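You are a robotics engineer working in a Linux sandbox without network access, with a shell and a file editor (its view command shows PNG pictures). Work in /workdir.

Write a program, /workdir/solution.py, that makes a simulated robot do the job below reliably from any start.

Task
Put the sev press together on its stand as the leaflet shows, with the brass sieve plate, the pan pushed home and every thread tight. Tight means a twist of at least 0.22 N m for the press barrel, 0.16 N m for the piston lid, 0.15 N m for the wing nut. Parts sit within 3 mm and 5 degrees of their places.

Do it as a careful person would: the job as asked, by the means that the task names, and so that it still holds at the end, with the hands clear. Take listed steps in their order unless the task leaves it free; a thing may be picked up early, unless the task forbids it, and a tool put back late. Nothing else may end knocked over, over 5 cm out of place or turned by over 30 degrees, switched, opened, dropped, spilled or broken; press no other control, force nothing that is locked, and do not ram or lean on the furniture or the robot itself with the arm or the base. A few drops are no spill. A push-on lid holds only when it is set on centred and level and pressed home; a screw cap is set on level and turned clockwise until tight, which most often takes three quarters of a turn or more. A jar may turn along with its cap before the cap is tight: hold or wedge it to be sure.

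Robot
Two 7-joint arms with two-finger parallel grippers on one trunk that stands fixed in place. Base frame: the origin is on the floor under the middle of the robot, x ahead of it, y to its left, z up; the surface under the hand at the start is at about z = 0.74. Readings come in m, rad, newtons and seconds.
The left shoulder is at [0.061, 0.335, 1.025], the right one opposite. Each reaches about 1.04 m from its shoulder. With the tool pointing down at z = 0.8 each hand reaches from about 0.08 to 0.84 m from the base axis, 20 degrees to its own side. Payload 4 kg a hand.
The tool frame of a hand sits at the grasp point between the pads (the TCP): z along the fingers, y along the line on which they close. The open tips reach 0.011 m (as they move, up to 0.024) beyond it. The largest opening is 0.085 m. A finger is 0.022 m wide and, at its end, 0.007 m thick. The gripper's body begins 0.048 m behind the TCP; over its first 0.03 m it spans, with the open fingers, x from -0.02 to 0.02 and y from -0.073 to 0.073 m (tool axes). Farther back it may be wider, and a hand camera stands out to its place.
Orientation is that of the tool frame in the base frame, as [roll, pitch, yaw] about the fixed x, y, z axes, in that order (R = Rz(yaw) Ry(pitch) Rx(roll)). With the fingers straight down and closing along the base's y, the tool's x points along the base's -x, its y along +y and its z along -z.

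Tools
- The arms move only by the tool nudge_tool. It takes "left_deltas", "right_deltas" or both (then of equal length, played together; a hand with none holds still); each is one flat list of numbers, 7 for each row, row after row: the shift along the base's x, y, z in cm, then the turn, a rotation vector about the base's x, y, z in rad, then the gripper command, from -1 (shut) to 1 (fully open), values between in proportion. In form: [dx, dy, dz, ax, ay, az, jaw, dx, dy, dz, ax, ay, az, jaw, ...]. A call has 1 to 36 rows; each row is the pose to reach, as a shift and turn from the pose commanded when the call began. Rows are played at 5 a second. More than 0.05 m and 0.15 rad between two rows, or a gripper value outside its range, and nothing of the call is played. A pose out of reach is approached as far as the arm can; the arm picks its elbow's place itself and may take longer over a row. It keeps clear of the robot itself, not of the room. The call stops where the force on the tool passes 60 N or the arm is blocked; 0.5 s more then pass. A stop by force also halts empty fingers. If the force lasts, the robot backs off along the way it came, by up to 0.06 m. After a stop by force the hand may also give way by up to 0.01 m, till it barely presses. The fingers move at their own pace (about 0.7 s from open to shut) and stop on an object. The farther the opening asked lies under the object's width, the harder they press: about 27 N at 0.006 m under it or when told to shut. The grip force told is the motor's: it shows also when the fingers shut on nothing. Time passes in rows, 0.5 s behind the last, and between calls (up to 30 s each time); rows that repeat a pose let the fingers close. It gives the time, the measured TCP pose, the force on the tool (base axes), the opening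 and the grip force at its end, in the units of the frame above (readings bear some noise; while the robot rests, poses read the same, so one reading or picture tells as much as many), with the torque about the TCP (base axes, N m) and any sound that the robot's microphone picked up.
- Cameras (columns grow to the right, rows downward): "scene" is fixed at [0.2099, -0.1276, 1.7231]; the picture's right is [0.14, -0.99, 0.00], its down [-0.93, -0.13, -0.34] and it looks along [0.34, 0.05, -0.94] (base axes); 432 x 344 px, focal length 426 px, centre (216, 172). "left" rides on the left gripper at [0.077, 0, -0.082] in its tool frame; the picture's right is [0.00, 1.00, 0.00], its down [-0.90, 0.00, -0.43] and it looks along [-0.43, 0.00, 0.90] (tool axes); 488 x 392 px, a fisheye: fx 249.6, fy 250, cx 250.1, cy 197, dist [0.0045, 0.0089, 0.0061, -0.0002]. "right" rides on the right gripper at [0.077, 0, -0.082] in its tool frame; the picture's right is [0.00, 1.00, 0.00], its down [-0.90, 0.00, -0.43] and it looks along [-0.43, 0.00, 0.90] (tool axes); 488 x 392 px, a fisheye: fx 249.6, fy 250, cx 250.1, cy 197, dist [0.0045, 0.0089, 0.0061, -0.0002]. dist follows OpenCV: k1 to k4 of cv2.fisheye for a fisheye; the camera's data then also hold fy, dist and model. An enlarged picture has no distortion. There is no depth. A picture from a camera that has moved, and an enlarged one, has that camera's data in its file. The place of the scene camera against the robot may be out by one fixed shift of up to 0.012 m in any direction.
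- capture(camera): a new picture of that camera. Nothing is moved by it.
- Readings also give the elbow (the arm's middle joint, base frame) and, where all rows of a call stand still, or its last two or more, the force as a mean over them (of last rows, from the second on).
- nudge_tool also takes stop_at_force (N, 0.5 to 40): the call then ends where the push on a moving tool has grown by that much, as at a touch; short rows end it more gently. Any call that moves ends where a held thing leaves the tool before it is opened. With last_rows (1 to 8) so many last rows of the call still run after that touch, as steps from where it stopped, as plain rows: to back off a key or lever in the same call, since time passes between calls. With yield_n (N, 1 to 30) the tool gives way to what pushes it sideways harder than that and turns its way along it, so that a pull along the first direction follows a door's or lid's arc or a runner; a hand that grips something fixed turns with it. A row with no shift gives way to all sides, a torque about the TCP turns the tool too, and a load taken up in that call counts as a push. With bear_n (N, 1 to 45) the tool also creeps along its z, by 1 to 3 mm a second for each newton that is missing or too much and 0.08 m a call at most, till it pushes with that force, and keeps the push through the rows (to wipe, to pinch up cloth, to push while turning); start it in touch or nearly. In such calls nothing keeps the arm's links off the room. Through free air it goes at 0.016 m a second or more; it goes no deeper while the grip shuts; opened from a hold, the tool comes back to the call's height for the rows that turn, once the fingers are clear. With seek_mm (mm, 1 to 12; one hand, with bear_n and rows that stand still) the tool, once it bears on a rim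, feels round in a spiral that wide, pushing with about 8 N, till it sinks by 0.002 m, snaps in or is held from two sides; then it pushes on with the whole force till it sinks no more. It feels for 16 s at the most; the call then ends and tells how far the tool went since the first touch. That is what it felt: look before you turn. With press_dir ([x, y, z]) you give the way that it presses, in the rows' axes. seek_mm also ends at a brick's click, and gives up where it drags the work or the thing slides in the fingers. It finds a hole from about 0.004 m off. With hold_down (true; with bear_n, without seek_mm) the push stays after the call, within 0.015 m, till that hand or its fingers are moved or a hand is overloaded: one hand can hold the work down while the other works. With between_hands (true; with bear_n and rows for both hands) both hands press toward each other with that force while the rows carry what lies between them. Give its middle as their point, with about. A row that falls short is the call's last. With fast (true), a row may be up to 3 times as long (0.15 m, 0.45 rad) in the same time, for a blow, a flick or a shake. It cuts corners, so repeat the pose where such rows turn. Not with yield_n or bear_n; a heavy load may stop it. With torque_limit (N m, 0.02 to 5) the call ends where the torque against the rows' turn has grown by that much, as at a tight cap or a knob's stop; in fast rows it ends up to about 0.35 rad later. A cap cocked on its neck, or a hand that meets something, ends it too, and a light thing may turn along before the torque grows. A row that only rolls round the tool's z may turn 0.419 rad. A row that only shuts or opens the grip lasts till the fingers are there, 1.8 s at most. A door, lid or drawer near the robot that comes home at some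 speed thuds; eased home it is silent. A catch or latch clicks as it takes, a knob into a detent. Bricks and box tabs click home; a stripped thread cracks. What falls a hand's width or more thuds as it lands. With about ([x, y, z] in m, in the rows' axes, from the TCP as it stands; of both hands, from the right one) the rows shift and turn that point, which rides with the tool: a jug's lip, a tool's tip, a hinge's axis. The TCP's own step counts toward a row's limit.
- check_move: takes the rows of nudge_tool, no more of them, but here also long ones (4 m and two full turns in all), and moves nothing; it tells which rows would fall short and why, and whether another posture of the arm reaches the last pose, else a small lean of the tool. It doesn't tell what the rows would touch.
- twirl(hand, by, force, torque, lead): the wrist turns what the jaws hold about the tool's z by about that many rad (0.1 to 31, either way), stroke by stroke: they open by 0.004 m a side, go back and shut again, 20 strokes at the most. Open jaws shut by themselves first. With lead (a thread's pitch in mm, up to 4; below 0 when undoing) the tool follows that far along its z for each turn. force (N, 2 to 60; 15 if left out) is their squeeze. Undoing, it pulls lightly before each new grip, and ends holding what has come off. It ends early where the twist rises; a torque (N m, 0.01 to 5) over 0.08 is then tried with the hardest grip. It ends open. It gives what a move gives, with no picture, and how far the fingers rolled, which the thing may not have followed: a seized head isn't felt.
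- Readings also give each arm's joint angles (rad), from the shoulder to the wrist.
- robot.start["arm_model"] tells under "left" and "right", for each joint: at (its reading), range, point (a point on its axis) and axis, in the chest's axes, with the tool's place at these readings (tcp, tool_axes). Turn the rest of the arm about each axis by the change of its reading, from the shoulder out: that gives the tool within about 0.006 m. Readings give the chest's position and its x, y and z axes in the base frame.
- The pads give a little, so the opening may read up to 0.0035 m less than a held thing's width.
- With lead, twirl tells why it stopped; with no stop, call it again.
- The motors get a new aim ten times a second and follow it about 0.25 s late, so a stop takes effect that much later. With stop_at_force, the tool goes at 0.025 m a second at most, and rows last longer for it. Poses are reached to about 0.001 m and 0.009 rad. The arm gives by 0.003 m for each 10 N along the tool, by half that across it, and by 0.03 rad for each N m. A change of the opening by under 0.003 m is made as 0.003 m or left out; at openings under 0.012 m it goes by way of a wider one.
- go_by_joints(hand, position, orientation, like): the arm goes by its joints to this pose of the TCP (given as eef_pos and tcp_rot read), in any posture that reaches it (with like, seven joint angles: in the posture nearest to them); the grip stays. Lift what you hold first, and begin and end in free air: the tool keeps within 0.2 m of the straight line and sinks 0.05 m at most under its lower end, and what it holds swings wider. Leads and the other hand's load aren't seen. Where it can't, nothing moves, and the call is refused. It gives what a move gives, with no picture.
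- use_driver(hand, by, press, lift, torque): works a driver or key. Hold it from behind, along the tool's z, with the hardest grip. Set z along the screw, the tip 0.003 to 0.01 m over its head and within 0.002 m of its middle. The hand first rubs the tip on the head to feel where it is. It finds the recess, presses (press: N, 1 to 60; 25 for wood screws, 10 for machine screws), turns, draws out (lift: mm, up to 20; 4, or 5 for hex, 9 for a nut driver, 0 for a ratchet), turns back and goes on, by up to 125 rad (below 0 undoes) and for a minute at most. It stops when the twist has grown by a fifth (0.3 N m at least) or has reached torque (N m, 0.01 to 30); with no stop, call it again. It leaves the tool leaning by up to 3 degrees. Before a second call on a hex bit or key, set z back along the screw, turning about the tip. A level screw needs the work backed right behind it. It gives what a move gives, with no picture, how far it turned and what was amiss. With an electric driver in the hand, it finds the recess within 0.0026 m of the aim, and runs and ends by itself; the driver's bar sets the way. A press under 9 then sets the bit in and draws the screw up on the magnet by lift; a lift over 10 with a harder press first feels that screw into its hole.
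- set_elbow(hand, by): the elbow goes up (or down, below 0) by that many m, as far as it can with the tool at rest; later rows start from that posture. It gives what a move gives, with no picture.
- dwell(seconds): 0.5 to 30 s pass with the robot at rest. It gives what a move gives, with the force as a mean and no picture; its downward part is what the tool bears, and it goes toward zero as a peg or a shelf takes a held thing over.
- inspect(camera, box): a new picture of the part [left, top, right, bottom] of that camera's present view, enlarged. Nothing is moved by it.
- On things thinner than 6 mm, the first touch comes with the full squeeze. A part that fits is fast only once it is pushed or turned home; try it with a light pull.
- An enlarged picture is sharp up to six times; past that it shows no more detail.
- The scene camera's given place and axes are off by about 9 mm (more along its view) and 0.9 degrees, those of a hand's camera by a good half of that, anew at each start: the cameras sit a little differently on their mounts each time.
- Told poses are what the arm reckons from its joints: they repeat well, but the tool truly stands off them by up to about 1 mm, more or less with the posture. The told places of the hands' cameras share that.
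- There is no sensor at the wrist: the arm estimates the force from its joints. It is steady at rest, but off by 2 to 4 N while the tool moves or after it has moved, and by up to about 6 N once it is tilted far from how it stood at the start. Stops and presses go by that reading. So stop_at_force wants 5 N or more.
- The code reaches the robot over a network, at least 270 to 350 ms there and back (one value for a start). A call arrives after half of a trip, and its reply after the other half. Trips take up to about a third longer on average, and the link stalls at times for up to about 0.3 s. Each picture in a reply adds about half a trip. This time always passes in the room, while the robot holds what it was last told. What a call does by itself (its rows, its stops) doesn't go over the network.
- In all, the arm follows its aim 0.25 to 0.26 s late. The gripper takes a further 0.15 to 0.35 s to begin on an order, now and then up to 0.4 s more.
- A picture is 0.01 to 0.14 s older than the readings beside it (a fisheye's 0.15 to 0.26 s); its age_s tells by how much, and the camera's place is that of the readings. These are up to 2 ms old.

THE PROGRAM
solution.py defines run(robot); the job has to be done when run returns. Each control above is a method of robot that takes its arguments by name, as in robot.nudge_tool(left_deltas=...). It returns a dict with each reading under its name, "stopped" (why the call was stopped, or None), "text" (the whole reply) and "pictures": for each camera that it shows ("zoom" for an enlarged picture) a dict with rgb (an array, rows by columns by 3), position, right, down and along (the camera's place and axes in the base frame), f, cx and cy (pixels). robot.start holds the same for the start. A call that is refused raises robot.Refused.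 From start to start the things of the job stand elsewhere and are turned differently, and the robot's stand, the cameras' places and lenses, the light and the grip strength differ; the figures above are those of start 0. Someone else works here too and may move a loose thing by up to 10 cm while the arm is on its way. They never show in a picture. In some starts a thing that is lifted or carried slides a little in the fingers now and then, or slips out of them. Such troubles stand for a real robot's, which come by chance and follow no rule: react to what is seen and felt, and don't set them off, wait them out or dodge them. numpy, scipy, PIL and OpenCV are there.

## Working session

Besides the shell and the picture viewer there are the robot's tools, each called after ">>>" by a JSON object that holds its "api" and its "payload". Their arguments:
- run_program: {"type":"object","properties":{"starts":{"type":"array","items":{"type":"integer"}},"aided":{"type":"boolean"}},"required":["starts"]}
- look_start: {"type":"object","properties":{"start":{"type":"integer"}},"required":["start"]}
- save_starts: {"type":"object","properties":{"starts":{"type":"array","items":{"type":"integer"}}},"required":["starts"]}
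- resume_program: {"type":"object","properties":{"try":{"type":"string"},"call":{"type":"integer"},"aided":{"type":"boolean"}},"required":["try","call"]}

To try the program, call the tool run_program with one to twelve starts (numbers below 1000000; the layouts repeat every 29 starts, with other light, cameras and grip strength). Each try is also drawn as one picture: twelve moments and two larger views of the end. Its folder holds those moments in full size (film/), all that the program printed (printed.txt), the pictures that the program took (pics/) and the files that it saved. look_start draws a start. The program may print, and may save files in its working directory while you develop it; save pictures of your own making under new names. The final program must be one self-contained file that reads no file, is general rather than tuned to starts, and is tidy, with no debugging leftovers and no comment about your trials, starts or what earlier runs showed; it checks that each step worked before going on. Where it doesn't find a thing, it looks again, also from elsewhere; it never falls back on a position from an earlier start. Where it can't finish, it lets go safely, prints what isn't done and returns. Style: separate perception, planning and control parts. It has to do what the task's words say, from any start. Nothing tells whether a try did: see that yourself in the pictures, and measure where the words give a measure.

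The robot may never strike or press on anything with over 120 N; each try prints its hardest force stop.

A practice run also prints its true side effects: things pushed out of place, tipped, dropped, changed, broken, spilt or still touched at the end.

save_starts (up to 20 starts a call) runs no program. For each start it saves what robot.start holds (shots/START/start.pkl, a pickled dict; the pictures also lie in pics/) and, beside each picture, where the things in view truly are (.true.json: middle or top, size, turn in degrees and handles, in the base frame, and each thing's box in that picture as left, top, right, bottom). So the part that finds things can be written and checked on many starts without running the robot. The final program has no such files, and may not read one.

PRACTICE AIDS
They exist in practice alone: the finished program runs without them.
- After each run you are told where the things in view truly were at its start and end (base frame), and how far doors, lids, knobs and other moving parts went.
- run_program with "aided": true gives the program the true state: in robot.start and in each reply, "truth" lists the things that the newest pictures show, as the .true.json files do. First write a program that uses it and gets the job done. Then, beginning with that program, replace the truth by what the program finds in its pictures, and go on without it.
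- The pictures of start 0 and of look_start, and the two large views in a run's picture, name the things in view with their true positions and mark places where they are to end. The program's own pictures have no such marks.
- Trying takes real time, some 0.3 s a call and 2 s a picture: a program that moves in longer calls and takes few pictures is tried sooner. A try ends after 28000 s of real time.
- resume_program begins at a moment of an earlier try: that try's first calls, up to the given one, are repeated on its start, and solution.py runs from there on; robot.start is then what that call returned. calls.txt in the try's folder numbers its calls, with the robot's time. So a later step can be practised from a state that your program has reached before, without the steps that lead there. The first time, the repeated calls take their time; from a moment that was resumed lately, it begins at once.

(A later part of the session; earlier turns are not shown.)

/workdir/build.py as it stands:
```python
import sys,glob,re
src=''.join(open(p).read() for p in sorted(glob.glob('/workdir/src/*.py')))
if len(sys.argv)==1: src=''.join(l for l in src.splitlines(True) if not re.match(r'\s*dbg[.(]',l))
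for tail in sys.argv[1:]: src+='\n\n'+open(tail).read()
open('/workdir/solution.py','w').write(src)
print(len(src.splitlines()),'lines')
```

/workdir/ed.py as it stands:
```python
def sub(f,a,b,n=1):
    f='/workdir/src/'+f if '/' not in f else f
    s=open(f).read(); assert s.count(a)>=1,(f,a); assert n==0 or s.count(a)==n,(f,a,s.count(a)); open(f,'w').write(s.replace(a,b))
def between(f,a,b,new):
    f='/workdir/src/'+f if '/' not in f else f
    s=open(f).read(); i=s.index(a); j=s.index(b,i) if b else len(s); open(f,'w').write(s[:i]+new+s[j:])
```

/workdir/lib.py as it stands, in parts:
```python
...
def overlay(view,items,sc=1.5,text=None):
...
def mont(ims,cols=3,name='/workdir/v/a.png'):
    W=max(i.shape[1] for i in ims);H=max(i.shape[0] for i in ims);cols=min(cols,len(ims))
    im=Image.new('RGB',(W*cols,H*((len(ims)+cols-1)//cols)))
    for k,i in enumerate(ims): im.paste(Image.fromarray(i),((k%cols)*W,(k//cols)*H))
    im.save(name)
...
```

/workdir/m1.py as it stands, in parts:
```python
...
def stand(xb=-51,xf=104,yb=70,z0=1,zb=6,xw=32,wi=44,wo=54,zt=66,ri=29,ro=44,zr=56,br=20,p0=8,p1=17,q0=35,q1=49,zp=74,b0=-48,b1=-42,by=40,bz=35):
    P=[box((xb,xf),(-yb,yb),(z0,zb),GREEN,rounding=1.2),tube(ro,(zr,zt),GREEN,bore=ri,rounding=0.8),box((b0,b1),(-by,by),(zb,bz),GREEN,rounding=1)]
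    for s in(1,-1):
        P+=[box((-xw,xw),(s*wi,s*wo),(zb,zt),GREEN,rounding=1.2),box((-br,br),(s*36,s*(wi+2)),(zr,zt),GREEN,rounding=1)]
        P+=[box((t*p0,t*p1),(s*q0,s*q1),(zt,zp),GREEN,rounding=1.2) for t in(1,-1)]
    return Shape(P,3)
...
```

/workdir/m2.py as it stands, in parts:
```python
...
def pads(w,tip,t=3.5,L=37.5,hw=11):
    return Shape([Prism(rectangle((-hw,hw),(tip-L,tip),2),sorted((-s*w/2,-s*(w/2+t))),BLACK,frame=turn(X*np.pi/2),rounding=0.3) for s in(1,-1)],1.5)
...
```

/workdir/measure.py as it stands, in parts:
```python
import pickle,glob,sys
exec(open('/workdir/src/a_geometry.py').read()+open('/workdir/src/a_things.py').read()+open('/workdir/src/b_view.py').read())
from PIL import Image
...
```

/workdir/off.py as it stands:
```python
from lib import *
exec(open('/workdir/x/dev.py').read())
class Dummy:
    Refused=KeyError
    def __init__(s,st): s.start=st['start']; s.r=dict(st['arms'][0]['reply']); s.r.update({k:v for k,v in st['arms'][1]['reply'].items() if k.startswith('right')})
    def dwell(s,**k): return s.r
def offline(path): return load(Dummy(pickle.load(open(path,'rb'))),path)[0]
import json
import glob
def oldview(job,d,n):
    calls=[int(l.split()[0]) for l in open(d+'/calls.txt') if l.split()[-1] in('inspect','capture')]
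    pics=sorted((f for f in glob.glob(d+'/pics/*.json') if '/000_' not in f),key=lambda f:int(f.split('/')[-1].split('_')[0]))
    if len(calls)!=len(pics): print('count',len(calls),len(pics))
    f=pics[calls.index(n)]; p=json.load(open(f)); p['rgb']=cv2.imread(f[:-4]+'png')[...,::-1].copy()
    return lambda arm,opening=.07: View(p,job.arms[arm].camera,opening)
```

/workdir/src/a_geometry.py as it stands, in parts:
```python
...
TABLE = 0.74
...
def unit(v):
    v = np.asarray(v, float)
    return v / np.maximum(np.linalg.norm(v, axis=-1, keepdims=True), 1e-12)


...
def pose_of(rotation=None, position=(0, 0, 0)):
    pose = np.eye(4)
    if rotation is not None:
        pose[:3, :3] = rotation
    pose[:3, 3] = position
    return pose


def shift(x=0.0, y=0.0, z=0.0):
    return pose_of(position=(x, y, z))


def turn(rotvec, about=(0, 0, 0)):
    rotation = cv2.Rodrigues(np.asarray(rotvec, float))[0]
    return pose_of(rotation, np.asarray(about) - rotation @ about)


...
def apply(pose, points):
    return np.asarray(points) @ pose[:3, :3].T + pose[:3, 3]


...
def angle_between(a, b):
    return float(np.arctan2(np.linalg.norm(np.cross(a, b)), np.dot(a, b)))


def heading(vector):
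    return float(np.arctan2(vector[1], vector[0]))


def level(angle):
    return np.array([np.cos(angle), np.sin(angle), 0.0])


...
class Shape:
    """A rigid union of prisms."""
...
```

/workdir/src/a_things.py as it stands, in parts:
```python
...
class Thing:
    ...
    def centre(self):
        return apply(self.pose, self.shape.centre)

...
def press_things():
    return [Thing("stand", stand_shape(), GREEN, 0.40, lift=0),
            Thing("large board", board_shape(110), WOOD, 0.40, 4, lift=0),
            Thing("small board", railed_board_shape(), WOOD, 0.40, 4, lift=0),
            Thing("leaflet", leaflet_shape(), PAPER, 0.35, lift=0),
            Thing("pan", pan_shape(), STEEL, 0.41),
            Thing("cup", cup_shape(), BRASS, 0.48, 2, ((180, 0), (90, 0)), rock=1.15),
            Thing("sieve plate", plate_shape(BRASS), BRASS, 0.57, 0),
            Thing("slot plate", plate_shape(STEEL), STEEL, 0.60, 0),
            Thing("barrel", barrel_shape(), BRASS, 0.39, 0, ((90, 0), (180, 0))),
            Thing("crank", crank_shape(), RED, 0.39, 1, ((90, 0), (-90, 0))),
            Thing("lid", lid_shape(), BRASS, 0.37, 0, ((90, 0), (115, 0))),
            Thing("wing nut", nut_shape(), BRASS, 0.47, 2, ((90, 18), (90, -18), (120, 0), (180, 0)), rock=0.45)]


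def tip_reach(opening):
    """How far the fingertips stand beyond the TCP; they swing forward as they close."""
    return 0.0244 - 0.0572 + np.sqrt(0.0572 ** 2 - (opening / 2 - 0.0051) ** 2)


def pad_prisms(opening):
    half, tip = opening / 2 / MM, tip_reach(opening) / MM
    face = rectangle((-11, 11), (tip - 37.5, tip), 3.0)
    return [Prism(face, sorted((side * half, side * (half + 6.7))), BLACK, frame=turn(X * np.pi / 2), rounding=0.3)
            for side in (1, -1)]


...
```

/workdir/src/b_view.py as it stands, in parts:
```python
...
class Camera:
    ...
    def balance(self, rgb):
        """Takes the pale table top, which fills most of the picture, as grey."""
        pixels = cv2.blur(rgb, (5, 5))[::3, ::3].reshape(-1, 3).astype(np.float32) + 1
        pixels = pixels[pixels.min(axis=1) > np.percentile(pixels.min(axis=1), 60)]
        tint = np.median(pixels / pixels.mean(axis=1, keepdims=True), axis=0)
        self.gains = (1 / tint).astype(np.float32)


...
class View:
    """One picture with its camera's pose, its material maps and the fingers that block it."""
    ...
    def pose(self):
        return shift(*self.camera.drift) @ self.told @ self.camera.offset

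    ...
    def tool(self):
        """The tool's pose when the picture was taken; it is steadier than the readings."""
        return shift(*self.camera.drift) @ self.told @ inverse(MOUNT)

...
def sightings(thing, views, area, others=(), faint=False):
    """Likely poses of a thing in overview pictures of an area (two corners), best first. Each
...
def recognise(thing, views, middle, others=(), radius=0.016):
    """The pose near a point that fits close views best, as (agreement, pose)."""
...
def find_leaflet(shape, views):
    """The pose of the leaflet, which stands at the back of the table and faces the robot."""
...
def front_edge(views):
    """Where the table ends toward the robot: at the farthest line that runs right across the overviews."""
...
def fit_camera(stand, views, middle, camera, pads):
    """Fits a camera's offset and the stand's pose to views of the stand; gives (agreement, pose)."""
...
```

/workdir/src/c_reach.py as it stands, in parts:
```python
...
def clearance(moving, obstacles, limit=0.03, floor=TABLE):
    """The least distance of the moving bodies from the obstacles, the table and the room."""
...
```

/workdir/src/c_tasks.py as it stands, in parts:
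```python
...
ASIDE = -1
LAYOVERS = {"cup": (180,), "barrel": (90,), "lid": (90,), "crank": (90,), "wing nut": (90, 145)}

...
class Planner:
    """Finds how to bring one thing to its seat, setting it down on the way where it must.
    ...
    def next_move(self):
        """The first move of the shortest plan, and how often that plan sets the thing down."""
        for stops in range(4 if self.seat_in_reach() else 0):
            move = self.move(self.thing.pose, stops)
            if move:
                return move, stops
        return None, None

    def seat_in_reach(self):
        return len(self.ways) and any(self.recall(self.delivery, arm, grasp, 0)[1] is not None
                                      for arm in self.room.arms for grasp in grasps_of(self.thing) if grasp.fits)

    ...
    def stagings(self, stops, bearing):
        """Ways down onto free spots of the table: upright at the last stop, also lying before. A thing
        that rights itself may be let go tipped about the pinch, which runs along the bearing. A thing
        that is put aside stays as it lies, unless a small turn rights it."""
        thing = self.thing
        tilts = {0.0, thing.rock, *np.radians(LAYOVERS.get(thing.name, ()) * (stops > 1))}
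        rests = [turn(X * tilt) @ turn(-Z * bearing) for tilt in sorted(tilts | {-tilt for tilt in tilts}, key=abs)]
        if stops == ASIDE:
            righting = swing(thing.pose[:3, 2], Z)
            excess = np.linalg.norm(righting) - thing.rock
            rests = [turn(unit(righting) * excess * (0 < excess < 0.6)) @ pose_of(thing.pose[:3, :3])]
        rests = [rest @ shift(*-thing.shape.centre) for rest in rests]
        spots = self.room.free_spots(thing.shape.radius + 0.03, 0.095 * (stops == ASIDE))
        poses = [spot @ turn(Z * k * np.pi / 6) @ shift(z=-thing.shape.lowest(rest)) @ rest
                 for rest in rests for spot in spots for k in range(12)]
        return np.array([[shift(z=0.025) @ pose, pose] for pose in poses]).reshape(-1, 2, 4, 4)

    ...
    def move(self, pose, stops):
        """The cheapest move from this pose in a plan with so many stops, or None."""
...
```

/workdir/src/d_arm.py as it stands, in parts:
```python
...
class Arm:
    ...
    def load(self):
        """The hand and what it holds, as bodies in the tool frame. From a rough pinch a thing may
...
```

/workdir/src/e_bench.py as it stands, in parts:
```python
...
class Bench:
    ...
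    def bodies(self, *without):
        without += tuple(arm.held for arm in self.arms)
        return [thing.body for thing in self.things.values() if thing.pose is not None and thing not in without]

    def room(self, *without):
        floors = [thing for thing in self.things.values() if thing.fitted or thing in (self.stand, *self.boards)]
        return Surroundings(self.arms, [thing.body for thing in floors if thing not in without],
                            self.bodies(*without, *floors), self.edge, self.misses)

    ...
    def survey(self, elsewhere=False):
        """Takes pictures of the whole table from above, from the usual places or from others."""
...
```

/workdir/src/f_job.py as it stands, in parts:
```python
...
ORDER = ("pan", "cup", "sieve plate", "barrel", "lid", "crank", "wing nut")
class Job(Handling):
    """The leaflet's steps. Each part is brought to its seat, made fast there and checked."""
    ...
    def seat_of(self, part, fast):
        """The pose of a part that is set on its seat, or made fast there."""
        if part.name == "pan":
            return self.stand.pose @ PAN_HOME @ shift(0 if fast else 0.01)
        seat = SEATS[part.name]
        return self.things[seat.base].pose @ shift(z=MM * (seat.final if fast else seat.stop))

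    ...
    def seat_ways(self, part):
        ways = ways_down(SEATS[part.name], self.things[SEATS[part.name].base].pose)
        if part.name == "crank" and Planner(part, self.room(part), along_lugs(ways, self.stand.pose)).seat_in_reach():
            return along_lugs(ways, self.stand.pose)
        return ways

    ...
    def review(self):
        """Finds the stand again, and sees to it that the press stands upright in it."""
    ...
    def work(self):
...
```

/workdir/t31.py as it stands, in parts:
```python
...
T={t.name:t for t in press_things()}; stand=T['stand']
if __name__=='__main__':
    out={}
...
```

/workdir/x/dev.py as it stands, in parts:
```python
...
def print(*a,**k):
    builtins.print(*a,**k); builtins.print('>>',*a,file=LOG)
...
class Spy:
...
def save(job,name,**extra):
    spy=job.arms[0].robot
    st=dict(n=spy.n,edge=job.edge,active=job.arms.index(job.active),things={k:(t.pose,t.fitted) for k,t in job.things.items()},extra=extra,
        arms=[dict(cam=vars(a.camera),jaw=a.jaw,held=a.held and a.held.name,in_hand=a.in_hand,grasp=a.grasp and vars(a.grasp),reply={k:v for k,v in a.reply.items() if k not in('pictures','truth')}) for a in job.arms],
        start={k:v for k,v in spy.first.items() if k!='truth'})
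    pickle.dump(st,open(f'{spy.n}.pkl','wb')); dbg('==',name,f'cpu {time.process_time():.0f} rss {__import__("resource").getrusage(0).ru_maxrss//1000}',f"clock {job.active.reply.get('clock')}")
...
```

View /workdir/v/a.png

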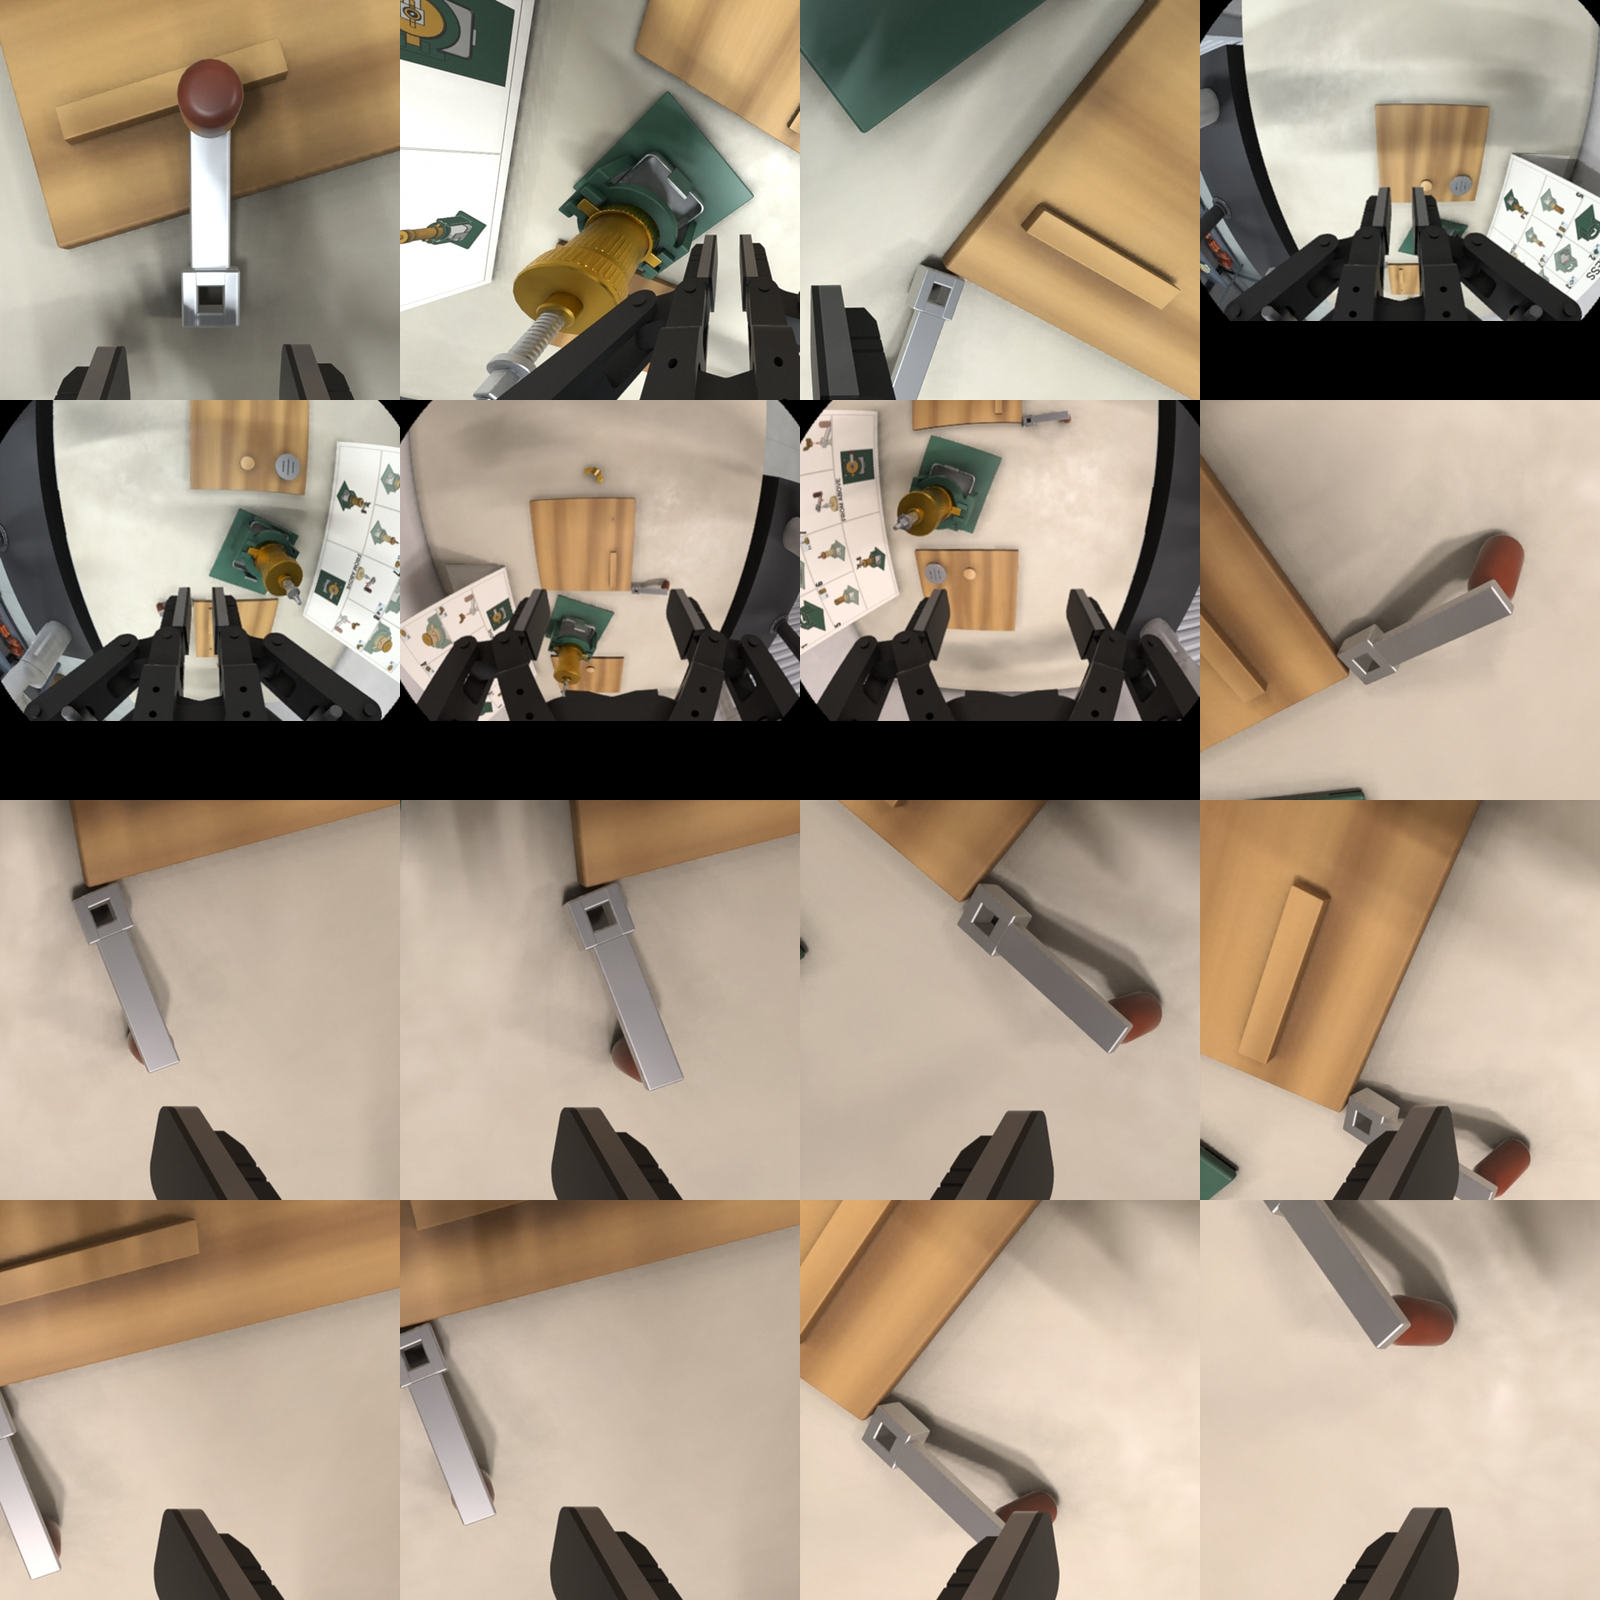

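```bash
cd /workdir && cat x/r1.py; echo; ls -l --time-style=full-iso runs/085_start13[2-8]/printed.txt | awk '{print $7,$9}'; ls shots | tr '\n' ' '; sed -n 1,56p runs/085_start134/calls.txt | awk '$4=="inspect"||$4=="capture"{printf "%s:%s ",$1,$4}'; nproc; free -g | head -2
```

```text
def run(robot):
    first=pickle.load(open('/workdir/shots/100/start.pkl','rb'))
    spy=Spy(robot); spy.start=spy.first=first; spy.n=208; job=spy.job=Job(spy)
    r=spy.dwell(seconds=.5)
    for a in job.arms: a.reply=r; a.jaw=a.opening
    for a in job.arms: a.set_jaw(WIDEST)
    find=job.find
    def f(t):
        if t.name in('pan','cup'):
            t.pose=job.seat_of(t,True)
            if t.name=='cup': t.pose=t.pose@turn(Z*np.pi/2)
            t.fitted=True
        else: find(t)
    job.find=f
    job.take_stock(); job.find=find
    save(job,'stock')
    job.attempt(job.install,job.things['sieve plate'],tries=3)
    save(job,'end')

15:27:11.870748855 runs/085_start132/printed.txt
15:24:13.746011858 runs/085_start133/printed.txt
16:08:47.626124638 runs/085_start134/printed.txt
15:24:03.766011437 runs/085_start135/printed.txt
15:30:26.980081998 runs/085_start136/printed.txt
15:29:53.834026202 runs/085_start137/printed.txt
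15:25:17.074014529 runs/085_start138/printed.txt
0 1 10 100 11 12 121 13 14 15 16 17 18 19 2 20 21 22 23 24 25 26 27 28 3 4 5 6 7 8 9 4:capture 6:capture 9:capture 11:capture 13:inspect 15:inspect 17:inspect 20:inspect 23:inspect 25:inspect 27:inspect 29:inspect 34:inspect 36:inspect 38:inspect 40:inspect 43:inspect 45:inspect 47:inspect 49:inspect 52:inspect 54:inspect 56:inspect 2
               total        used        free      shared  buff/cache   available
Mem:               3           0           3           0           0           3
```

>>> {"api": "save_starts", "payload": {"starts": [134]}}

```text
shots/134: start.pkl, pics/000_scene.true.json, pics/000_right.true.json, pics/000_left.true.json
```

```bash
cd /workdir && cat > e2.py <<'E'
from ed import *
sub('src/a_things.py','RED, 0.39, 1, ((90, 0), (-90, 0))),','RED, 0.39, 1, ((90, 0), (-90, 0), (158, 90))),')
sub('src/c_tasks.py','''        that is put aside stays as it lies, unless a small turn rights it."""''','''        that is put aside stays as it lies, unless a small turn rights it; a crank that is upside down
        is let go leaning, so that it comes to lie on its side."""''')
sub('src/c_tasks.py','''            rests = [turn(unit(righting) * excess * (0 < excess < 0.6)) @ pose_of(thing.pose[:3, :3])]
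''','''            turns = [unit(righting) * excess * (0 < excess < 0.6)]
            if thing.name == "crank" and thing.pose[2, 2] < -0.7:
                turns = [lean * level(heading(thing.pose[:, 0])) for lean in (0.65, -0.65)]
            rests = [turn(rotvec) @ pose_of(thing.pose[:3, :3]) for rotvec in turns]
''')
E
python e2.py; cat > t36.py <<'E'
from off import *
d='/workdir/runs/085_start134'
calls=[int(l.split()[0]) for l in open(d+'/calls.txt') if l.split()[-1] in('inspect','capture')]
pics=sorted((f for f in glob.glob(d+'/pics/*.json') if '/000_' not in f),key=lambda f:int(f.split('/')[-1].split('_')[0]))
def raw(n):
    f=pics[calls.index(n)]; p=json.load(open(f)); p['rgb']=cv2.imread(f[:-4]+'png')[...,::-1].copy(); return p
class R:
    Refused=KeyError; start=pickle.load(open('/workdir/shots/134/start.pkl','rb'))
spy=Spy(R()); spy.first=spy.start; job=spy.job=Job(spy); T=job.things; stand=job.stand
cams={a.side:a.camera for a in job.arms}
cams['left'].balance(raw(4)['rgb']); cams['right'].balance(raw(9)['rgb'])
def view(n,side,o=.085): return View(raw(n),cams[side],o)
def show(tag,th,fit):
    sc,q=fit; builtins.print(tag,round(sc/th.match,2),(apply(q,th.shape.centre)*1e3).round(1),'tilt',np.degrees(angle_between(q[:3,2],Z)).round(1),'yaw',np.degrees(heading(q[:,0])).round(1))
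if __name__=='__main__':
    for side,ns,ps in (('right',(13,15,17,20,23,25),(27,29)),('left',(34,36,38,40,43,45),(47,49))):
        V=[view(n,side) for n in ns]; pads=[]
        for n,o in zip(ps,(.06,.02)):
            v=view(n,side,o); v.blockers=[]; pads.append((v,Shape(pad_prisms(o),1.5),v.tool))
        show(side,stand,fit_camera(stand,V,np.array([.65,-.065,.777]),cams[side],pads))
    O=[view(4,'left'),view(6,'left'),view(9,'right'),view(11,'right')]
    job.edge=front_edge(O); T['leaflet'].pose=find_leaflet(T['leaflet'].shape,O)[1]
    for b,c in zip(job.boards,([.617,.173,.745],[.606,-.28,.745])):
        b.pose=recognise(b,O,np.array(c))[1]; b.pose[2,3]=TABLE; show(b.name,b,(0,b.pose))
    f=recognise(stand,[view(n,'left',.013) for n in (396,399)],np.array([.633,-.068,.777])); show('stand',stand,f); stand.pose=f[1]
    for n in ORDER[:5]:
        t=T[n]; t.pose=job.seat_of(t,True)@turn(Z*np.pi/2*(n=='cup')); t.fitted=True
    T['slot plate'].pose=shift(.682,.113,.757)
    O=[view(414,'left',.013),view(416,'left',.013),view(419,'right'),view(421,'right')]
    nut,crank=T['wing nut'],T['crank']
    f=recognise(nut,O[2:3],np.array([.58,-.424,.747])); show('nut',nut,f); nut.pose=f[1]
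    for g in sightings(crank,O,job.area,job.bodies(crank,*job.boards)): show('guess',crank,(0,g))
    ims=[]
    for ns in ((423,),(423,425),(427,429),(429,)):
        V=[view(n,'right') for n in ns]; t=time.time()
        f=recognise(crank,V,np.array([.465,-.187,.76]),job.bodies(crank)); show(f'crank {ns} {time.time()-t:.1f}s',crank,f)
        if len(ns)==2: ims+=[overlay(v,[(crank.shape,f[1])]) for v in V]; crank.pose=f[1]
    mont(ims,2)
    spy.n=394; save(job,'x')
E
python t36.py; ls 394.pkl
```

```text
right 1.35 [648.4 -64.7 777.8] tilt 0.0 yaw -112.3
left 1.37 [649.6 -67.6 774.9] tilt 0.2 yaw -112.2
large board 0.0 [617.5 173.  745. ] tilt 0.7 yaw -0.6
small board 0.0 [ 605.8 -280.   748.5] tilt 0.5 yaw 0.0
stand 1.22 [633.  -70.6 774.8] tilt 0.2 yaw -111.7
nut 0.85 [ 579.9 -423.3  744.9] tilt 89.8 yaw 143.6
guess 0.0 [ 485.9 -251.7  759.8] tilt 90.0 yaw 92.9
guess 0.0 [ 461.6 -194.8  759.2] tilt 158.0 yaw -171.3
guess 0.0 [ 416.8 -168.3  759.8] tilt 90.0 yaw -58.1
guess 0.0 [ 399.4 -239.6  759.8] tilt 90.0 yaw -151.0
crank (423,) 1.8s 1.2 [ 458.9 -188.3  749. ] tilt 158.0 yaw -171.4
crank (423, 425) 3.5s 1.1 [ 459.  -187.9  748.3] tilt 158.0 yaw -171.4
crank (427, 429) 4.1s 1.06 [ 459.1 -188.1  749.7] tilt 158.0 yaw -171.1
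crank (429,) 2.0s 1.17 [ 459.1 -188.2  749.9] tilt 158.0 yaw -171.2
394.pkl
```

View /workdir/v/a.png

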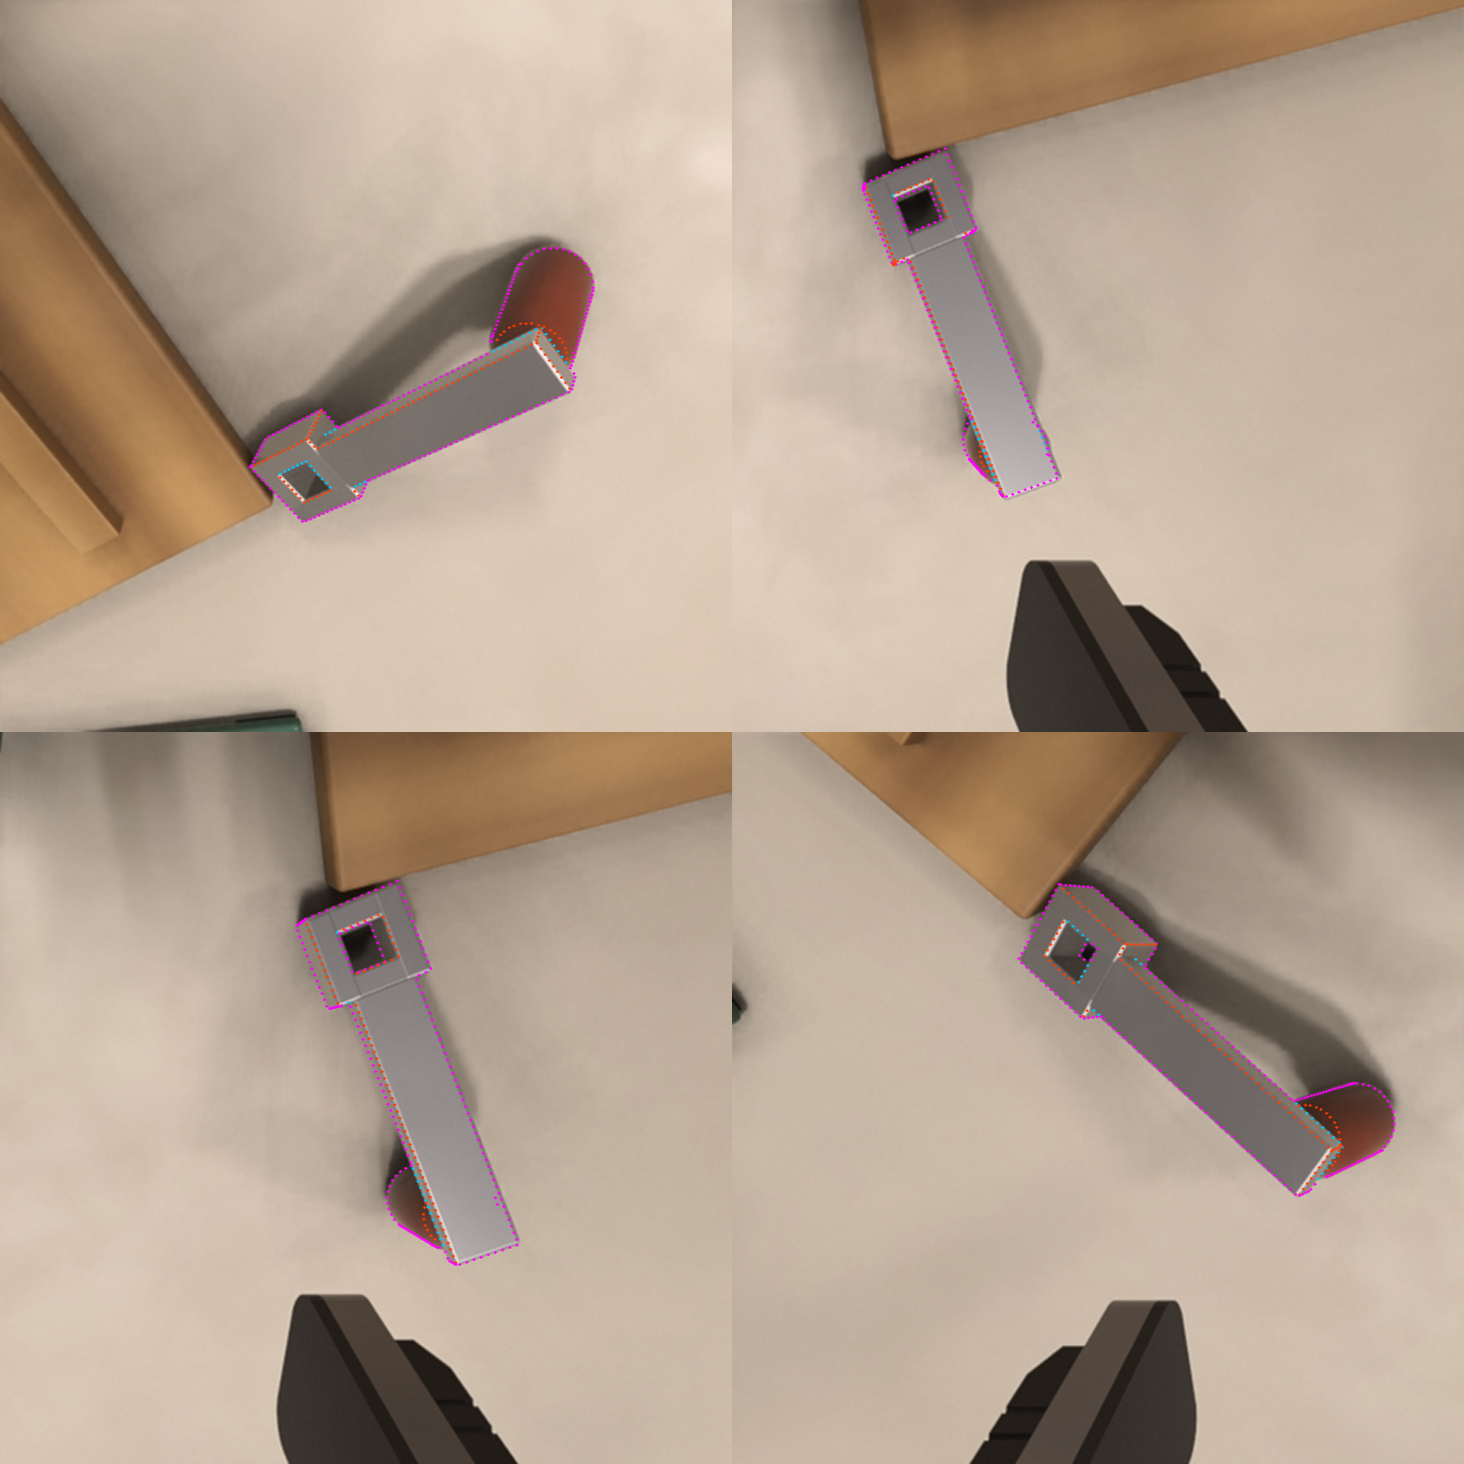

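```bash
cd /workdir && cat > t37.py <<'E'
from off import *
job=offline('394.pkl'); T=job.things; crank=T['crank']; P=builtins.print
rng=np.random.default_rng(1); p0=crank.pose
for k in range(8):
    if k: 
        while True:
            c=np.array([rng.uniform(.4,.75),rng.uniform(-.4,.3),0]); crank.pose=shift(*(c-p0[:3,3])*[1,1,0])@turn(Z*rng.uniform(0,6.28),p0[:3,3])@p0
            if clearance([crank.body],job.bodies(crank),floor=0)>.003: break
    t=time.time(); pl=Planner(crank,job.room(crank),job.seat_ways(crank)); m,st=pl.next_move(); t1=time.time()-t
    P(k,crank.centre.round(3),'plan',st,pl.seat_in_reach(),round(t1,1),end=' ')
    if not m:
        t=time.time(); m=Planner(crank,job.room(crank)).move(crank.pose,ASIDE); P('aside',round(time.time()-t,1),end=' ')
    if m:
        e=m.way[-1]; P(m.arm.side,round(m.cost,2),'w',round(m.grasp.width*1e3,1),'tip in crank',(apply(m.grasp.tool,tip_reach(m.grasp.width)*Z)*1e3).round(),'axis',m.grasp.tool[:3,2].round(2),'end',apply(e,crank.shape.centre).round(3),e[2,:3].round(2),'tool z',(e@m.grasp.tool)[:3,2].round(2))
    else: P('none')
E
python t37.py
```

```text
0 [ 0.459 -0.188  0.75 ] plan None True 0.4 aside 5.1 right 1.47 w 13.4 tip in crank [31. -0.  9.] axis [-0.08 -0.01  1.  ] end [0.352 0.    0.752] [ 0.3   0.6  -0.74] tool z [-0.38  0.52 -0.76]
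1 [0.442 0.141 0.75 ] plan None True 0.3 aside 4.4 right 1.59 w 14.1 tip in crank [34.  0.  8.] axis [-0.37  0.    0.93] end [0.452 0.    0.752] [ 0.3  -0.61 -0.74] tool z [-0.23  0.56 -0.8 ]
2 [ 0.466 -0.181  0.75 ] plan None True 0.3 aside 4.3 left 1.5 w 13.4 tip in crank [33. -0. 12.] axis [-0.37  0.    0.93] end [0.352 0.    0.752] [ 0.3  -0.61 -0.74] tool z [-0.22 -0.56 -0.8 ]
3 [ 0.463 -0.061  0.75 ] plan None True 0.3 aside 4.3 right 1.61 w 13.7 tip in crank [36. -0.  6.] axis [-0.37  0.    0.93] end [0.352 0.    0.752] [ 0.3   0.6  -0.74] tool z [-0.32  0.51 -0.8 ]
4 [ 0.449 -0.034  0.75 ] plan None True 0.3 aside 4.3 left 1.65 w 14.9 tip in crank [37.  0. 11.] axis [-0.37  0.    0.93] end [0.452 0.    0.752] [ 0.3  -0.61 -0.74] tool z [ 0.35  0.49 -0.8 ]
5 [0.396 0.074 0.75 ] plan None True 0.3 aside 4.0 left 1.84 w 14.8 tip in crank [31. -0. 11.] axis [-0.09 -0.02  1.  ] end [0.352 0.    0.752] [ 0.3  -0.61 -0.74] tool z [-0.43 -0.5  -0.75]
6 [0.461 0.208 0.75 ] plan None True 0.3 aside 3.8 left 1.72 w 14.7 tip in crank [41. -0.  3.] axis [-0.63 -0.02  0.78] end [0.452 0.    0.752] [ 0.3   0.6  -0.74] tool z [-0.14 -0.62 -0.78]
7 [ 0.441 -0.319  0.75 ] plan None True 0.3 aside 3.2 right 1.65 w 14.4 tip in crank [31. -0. 11.] axis [-0.08 -0.02  1.  ] end [0.352 0.    0.752] [ 0.3   0.6  -0.74] tool z [-0.44  0.46 -0.77]
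```

```bash
cd /workdir && mv 394.pkl s134.pkl && cat > x/r9.py <<'E'
def run(robot):
    job,_=load(robot,'/workdir/s134.pkl')
    for a in job.arms: a.jaw=a.opening
    job.active=job.arms[0]; job.drawn=True
    job.survey(); job.review()
    job.things['crank'].pose=None; job.things['crank'].pose=shift(.5,-.237,.75)
    job.work(); save(job,'end')
E
python build.py x/dev.py x/r9.py
```

```text
2688 lines
```

>>> {"api": "resume_program", "payload": {"try": "085_start134", "call": 393, "aided": true}}

```text
start 134: the program ran to its end; ended at 2681 s after 564 calls; force stops 0; side effects: none; picture: runs/087_start134/film.png
truly, at the start (base frame, m): press stand middle [0.65, -0.065, 0.777], turned -22.0 degrees; catch pan middle [0.661, 0.228, 0.771], turned -90.0 degrees; lugged cup middle [0.533, 0.2, 0.762], turned 18.0 degrees; brass sieve plate middle [0.607, 0.113, 0.759], turned -90.0 degrees; crank middle [0.5, -0.237, 0.768], turned -17.0 degrees; press barrel middle [0.65, -0.303, 0.775], turned -170.0 degrees; piston lid middle [0.671, -0.375, 0.779], turned 23.0 degrees; wing nut middle [0.58, -0.424, 0.747], turned 144.0 degrees; barrel board middle [0.606, -0.28, 0.748], turned -90.0 degrees; cup and plate board middle [0.617, 0.173, 0.749], turned -90.0 degrees; steel slot plate middle [0.682, 0.113, 0.759], turned -90.0 degrees
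truly, at the end (base frame, m): press stand middle [0.633, -0.068, 0.777], turned -22.0 degrees; catch pan middle [0.639, -0.052, 0.769], turned -22.0 degrees; lugged cup middle [0.643, -0.043, 0.808], turned -23.0 degrees; crank middle [0.625, -0.019, 0.941], turned 127.0 degrees; press barrel middle [0.643, -0.043, 0.844], turned -134.0 degrees; piston lid middle [0.644, -0.043, 0.904], turned -52.0 degrees; wing nut middle [0.644, -0.043, 0.944], turned 71.0 degrees; barrel board middle [0.606, -0.28, 0.748], turned -90.0 degrees; cup and plate board middle [0.617, 0.173, 0.749], turned -90.0 degrees
Looking for the crank.
Putting the crank aside.
Looking for the crank.
Trouble: the right arm was stopped: stopped in row 10 (right hand): the held thing left the tool; the commanded pose is now the measured one.
Looking for the wing nut.
Trouble: the left arm was stopped: stopped in row 9 (left hand): the held thing left the tool; the commanded pose is now the measured one.
Trouble: the right arm was stopped: stopped in row 8 (right hand): the held thing left the tool; the commanded pose is now the measured one.
Looking for the wing nut.
The press is assembled.
```

```bash
cd /workdir; python build.py; cut -c1-170 runs/087_start134/log.txt | grep -v -E 'neighbour|wind|misfit' | head -110
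```

```text
2572 lines
410 examine stand 0.54 at[632 -68 777] tilt0 yaw-112 err[-1  0  0] T0,-22 d[-0.8  2.7  2.3] 0.5deg
414 lean 0.50
414 == stock cpu 3 rss 141 clock 1223.0
416 examine crank 0.15 at[ 515 -240  754] tilt78 yaw92 err[ 55 -51   6] T158,-171 d[-15.3  -3.1 -15.6] 123.2deg
>> Looking for the crank.
432 examine crank 0.39 at[ 460 -190  748] tilt158 yaw-171 err[ 0 -1  0] T158,-171
434 examine crank 0.16 at[ 504 -278  779] tilt0 yaw90 err[ 44 -89  31] T158,-171
436 examine crank 0.14 at[ 454 -219  759] tilt88 yaw7 err[ -6 -30  11] T158,-171
438 examine crank 0.14 at[ 427 -179  783] tilt96 yaw-166 err[-33  10  35] T158,-171
440 examine crank 0.13 at[ 406 -214  752] tilt90 yaw-172 err[-54 -25   4] T158,-171
446 square at[642 -42 864] tilt0 yaw40
446 plan crank
451 examine crank 0.46 at[ 461 -191  748] tilt158 yaw-171 err[ 1 -2  0] T158,-171 d[ 0.4 -0.5 -0.8] 0.3deg
>> Putting the crank aside.
458 hover crank 0.96 at[ 460 -189  749] tilt158 yaw-171 err[0 0 1] T158,-171 d[-0.8  1.5 -0. ] 0.2deg
460 grip 14.0mm 13.3mm [-0.1  1.4  0.4]
465 set down [ 0.2 -0.1  1.3] stopped in row 26 (right hand): the force on the tool changed by as much as was asked; the
467 MOVED crank [ 2. -6.  0.] yaw -154.00 -152.00 tilt 129 90
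471 examine crank 0.39 at[355 -10 751] tilt90 yaw-152 err[-1  0  1] T90,-152 d[  2.9 -10.2   1.8] 91.5deg
475 examine crank 0.40 at[355 -10 751] tilt90 yaw-151 err[-1  0  1] T90,-152 d[0.2 0.3 1.1] 0.3deg
475 plan crank 2 left c0.7 lean 25>25 w17 o39
482 hover crank 1.00 at[356 -10 750] tilt90 yaw-151 err[0 0 0] T90,-152 d[ 0.7 -0.2  0.1] 0.7deg
484 grip 17.9mm 17.4mm [ 0.8  0.5 -2.3]
487 in hand crank at[401   0 774] tilt91 yaw-149 err[ 0 -1  0] T90,-149 d[-0.1  0.   0.1] 1.6deg
488 set down [-0.6  0.6  1.8] stopped in row 24 (left hand): the force on the tool changed by as much as was asked; the 
494 examine crank 0.49 at[401   0 749] tilt90 yaw-151 err[ 0 -1 -1] T90,-151 d[ 0.1 -0.4 -0.5] 0.8deg
494 plan crank 1 right c1.2 lean 25>65 w17 o39
499 MOVED crank [52.  1.  0.] yaw -151.00 -152.00 tilt 90 90
502 hover crank 34.3mm at[401   0 750] tilt90 yaw-151 err[-52  -2   0] T90,-152 d[-0.5  0.3 -0.1] 0.0deg
506 examine crank 0.29 at[398 -28 750] tilt90 yaw29 err[-55 -30   0] T90,-152 d[ -3.9 -27.7   0.5] 179.9deg
>> Looking for the crank.
524 examine crank 0.43 at[454   2 749] tilt90 yaw-151 err[ 1  0 -1] T90,-152
524 plan crank 1 right c1.3 lean 35>55 w17 o39
532 hover crank 0.91 at[454   2 750] tilt90 yaw-151 err[1 0 0] T90,-152 d[-0.2  0.1  0.4] 0.2deg
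534 grip 17.7mm 17.4mm [1.  1.4 0.5]
540 in hand crank at[452  -1 785] tilt1 yaw29 err[-1  0  0] T1,29 d[-0.3  0.4  1. ] 1.5deg
541 set down [-0.3  0.7  0.2]
547 examine crank 0.44 at[452   0 761] tilt0 yaw30 err[-1  0  2] T0,30 d[ 0.5 -1.1  1.6] 0.2deg
547 plan crank 0 left c0.6 lean 15>15 w20 o42
557 hover crank 0.93 at[453  -1 759] tilt0 yaw30 err[ 0 -1  0] T0,30 d[ 0.9 -0.5  0. ] 0.1deg
559 grip 20.0mm 19.6mm [ 0.7 -0.1 -1.5]
562 in hand crank at[564  18 990] tilt1 yaw131 err[ 1 -2  2] T4,131 d[-0.1 -0.  -0.5] 0.8deg
564 base lid 1.69 0.69 at[644 -44 904] tilt0 yaw41 err[ 0 -1  0] T0,-50 d[ 2.1 -1.6 -0.1] 0.0deg
566 descend 8.2mm [-2.5 -1.2 -1.6] stopped in row 29 (left hand): the force on the tool changed by as much as was asked; the 
567 seek 1.2mm [-1.3 -3.1]
570 in hand crank at[563  18 991] tilt2 yaw130 err[ 1 -1  1] T3,130 d[-0.3  0.5 -1. ] 1.8deg
572 base lid 1.72 0.63 at[643 -43 904] tilt0 yaw40 err[0 0 0] T0,-51 d[ 0.5 -1.  -0. ] 0.0deg
574 descend 5.5mm [-0.3  0.2  0.8] stopped in row 30 (left hand): the force on the tool changed by as much as was asked; the 
575 seek 0.8mm [-0.4  0.2]
577 == crank on cpu 89 rss 347 clock 1683.5
581 examine crank 0.52 at[622 -19 940] tilt5 yaw130 err[ 0 -1  1] T5,129 d[-0.8  0.3 -2.2] 5.1deg
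581 == crank cpu 89 rss 347 clock 1690.0
586 examine wing nut 0.55 at[ 580 -424  749] tilt91 yaw143 err[0 0 2] T90,144 d[ 0.1 -0.3  4. ] 3.0deg
586 plan wing nut 1 right c1.9 lean 2>64 w35 o57
594 hover wing nut 1.29 at[ 579 -424  748] tilt91 yaw-36 err[-1  0  1] T90,144 d[-0.6 -0.7  0.1] 0.3deg
598 floor [-0.3 -0.1  1.5]
599 grip 36.1mm 35.4mm [-1.6  1.6  1.6]
>> Trouble: the right arm was stopped: stopped in row 10 (right hand): the held thing left the tool; the commanded pose is now the measured one.
601 == trouble cpu 96 rss 347 clock 1737.3
607 examine stand 0.56 at[632 -68 777] tilt0 yaw-112 err[-1  0  0] T0,-22 d[0.1 0.  0.4] 0.3deg
614 lean 0.0mm
617 examine wing nut 0.15 at[ 554 -318  774] tilt90 yaw92 err[-11  13  17] T90,114 d[ 14.7 -19.8  20.7] 18.7deg
>> Looking for the wing nut.
634 examine wing nut 0.67 at[ 565 -330  758] tilt90 yaw-66 err[0 1 1] T90,114
634 plan wing nut 2 right c1.1 lean 1>0 w35 o57
640 hover wing nut 1.29 at[ 564 -330  758] tilt90 yaw114 err[-1  1  1] T90,114 d[-0.6 -0.2  0. ] 0.1deg
644 floor [0.1 0.5 3.1]
645 grip 35.2mm 35.4mm [-0.7  1.4  1.1]
649 in hand wing nut at[452   0 773] tilt91 yaw121 err[-1  0  0] T90,121 d[0.4 0.1 0. ] 1.3deg
650 set down [0.8 0.2 0.5]
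656 examine wing nut 0.56 at[453   1 748] tilt90 yaw120 err[-1  1  1] T90,120 d[0.5 0.4 0.9] 0.1deg
656 plan wing nut 1 left c1.8 lean 1>64 w35 o57
665 hover wing nut 1.33 at[455  -1 748] tilt90 yaw-60 err[ 1 -1  1] T90,120 d[ 1.2 -1.2 -0.1] 0.2deg
669 floor [ 0.2 -0.2  0.4]
670 grip 35.2mm 35.4mm [-1.6  2.9  2. ]
>> Trouble: the left arm was stopped: stopped in row 9 (left hand): the held thing left the tool; the commanded pose is now the measured one.
672 == trouble cpu 124 rss 348 clock 1912.4
680 examine stand 0.61 at[634 -69 777] tilt0 yaw-112 err[ 1 -1  0] T0,-22 d[ 1.2 -1.4  0.1] 0.2deg
686 lean 0.50
690 examine wing nut 0.58 at[429  24 746] tilt90 yaw-123 err[ 1 -1 -1] T90,-123 d[ 13.  -10.3  -7.8] 96.8deg
690 plan wing nut 1 right c1.8 lean 1>64 w35 o57
700 hover wing nut 1.33 at[428  25 748] tilt90 yaw-123 err[0 0 1] T90,-123 d[-0.7  0.5 -0. ] 0.0deg
704 floor [-0.1  0.   1.7]
705 grip 35.2mm 35.4mm [-0.6  1.3  2.1]
713 in hand wing nut at[452  -1 778] tilt26 yaw15 err[0 0 0] T26,16 d[-0.5 -0.  -0.1] 1.7deg
714 set down [ 0.3  0.5 -0.4]
715 MOVED wing nut [-4.  5. -3.] yaw 16.00 13.00 tilt 26 0
720 examine wing nut 0.48 at[449   5 752] tilt0 yaw13 err[0 0 2] T0,13 d[-3.3  4.3  1.8] 0.2deg
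720 plan wing nut 0 right c0.3 lean 0>0 w36 o58
727 hover wing nut 1.26 at[449   4 750] tilt0 yaw-167 err[ 0 -1  0] T0,13 d[-0.1 -0.8  0.1] 0.1deg
729 grip 35.7mm 35.6mm [ 0.8  1.4 -0.1]
>> Trouble: the right arm was stopped: stopped in row 8 (right hand): the held thing left the tool; the commanded pose is now the measured one.
731 == trouble cpu 140 rss 356 clock 2059.3
740 examine stand 0.58 at[632 -68 778] tilt0 yaw-112 err[-1  0  1] T0,-22 d[-1.2  1.2  0.6] 0.1deg
748 lean 0.0mm
751 examine wing nut 30.0mm at[505 -30 755] tilt0 yaw160 err[ 36 167   8] T120,-29 d[0. 0. 0.] 0.2deg
>> Looking for the wing nut.
767 examine wing nut 0.69 at[ 470 -198  747] tilt120 yaw-29 err[ 1 -1  0] T120,-29
767 plan wing nut 2 right c1.9 lean 0>30 w35 o57
774 hover wing nut 1.49 at[ 468 -197  747] tilt120 yaw151 err[-1  0  0] T120,-29 d[-1.6  1.1  0.1] 0.0deg
778 floor [-0.2  0.6  1.7]
779 grip 36.1mm 35.4mm [-0.9  1.6 -0.7]
783 in hand wing nut at[400  -1 773] tilt90 yaw120 err[0 0 2] T88,-60 d[-0.8 -0.5  0.5] 0.4deg
784 set down [ 0.3 -0.3  1.8] stopped in row 26 (right hand): the force on the tool changed by as much as was asked; the
790 examine wing nut 0.58 at[400   2 749] tilt90 yaw-60 err[0 0 2] T90,-60 d[-2.4  1.9  1.5] 36.0deg
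790 plan wing nut 1 left c1.9 lean 1>64 w35 o57
801 hover wing nut 1.37 at[401   0 748] tilt90 yaw120 err[ 1 -2  1] T90,-60 d[ 1.2 -1.2 -0. ] 0.1deg
806 floor [0.1 0.2 0.8]
807 grip 35.7mm 35.4mm [0.  0.6 0.8]
816 in hand wing nut at[452   0 778] tilt26 yaw-14 err[1 0 0] T26,165 d[ 0.1  0.  -0.6] 0.4deg
```

```bash
cd /workdir && python build.py && python lint.py && cp solution.py final_088.py && rm -rf bak_088 && cp -r src bak_088 && grep -c dbg solution.py
```

```text
2572 lines
0
```

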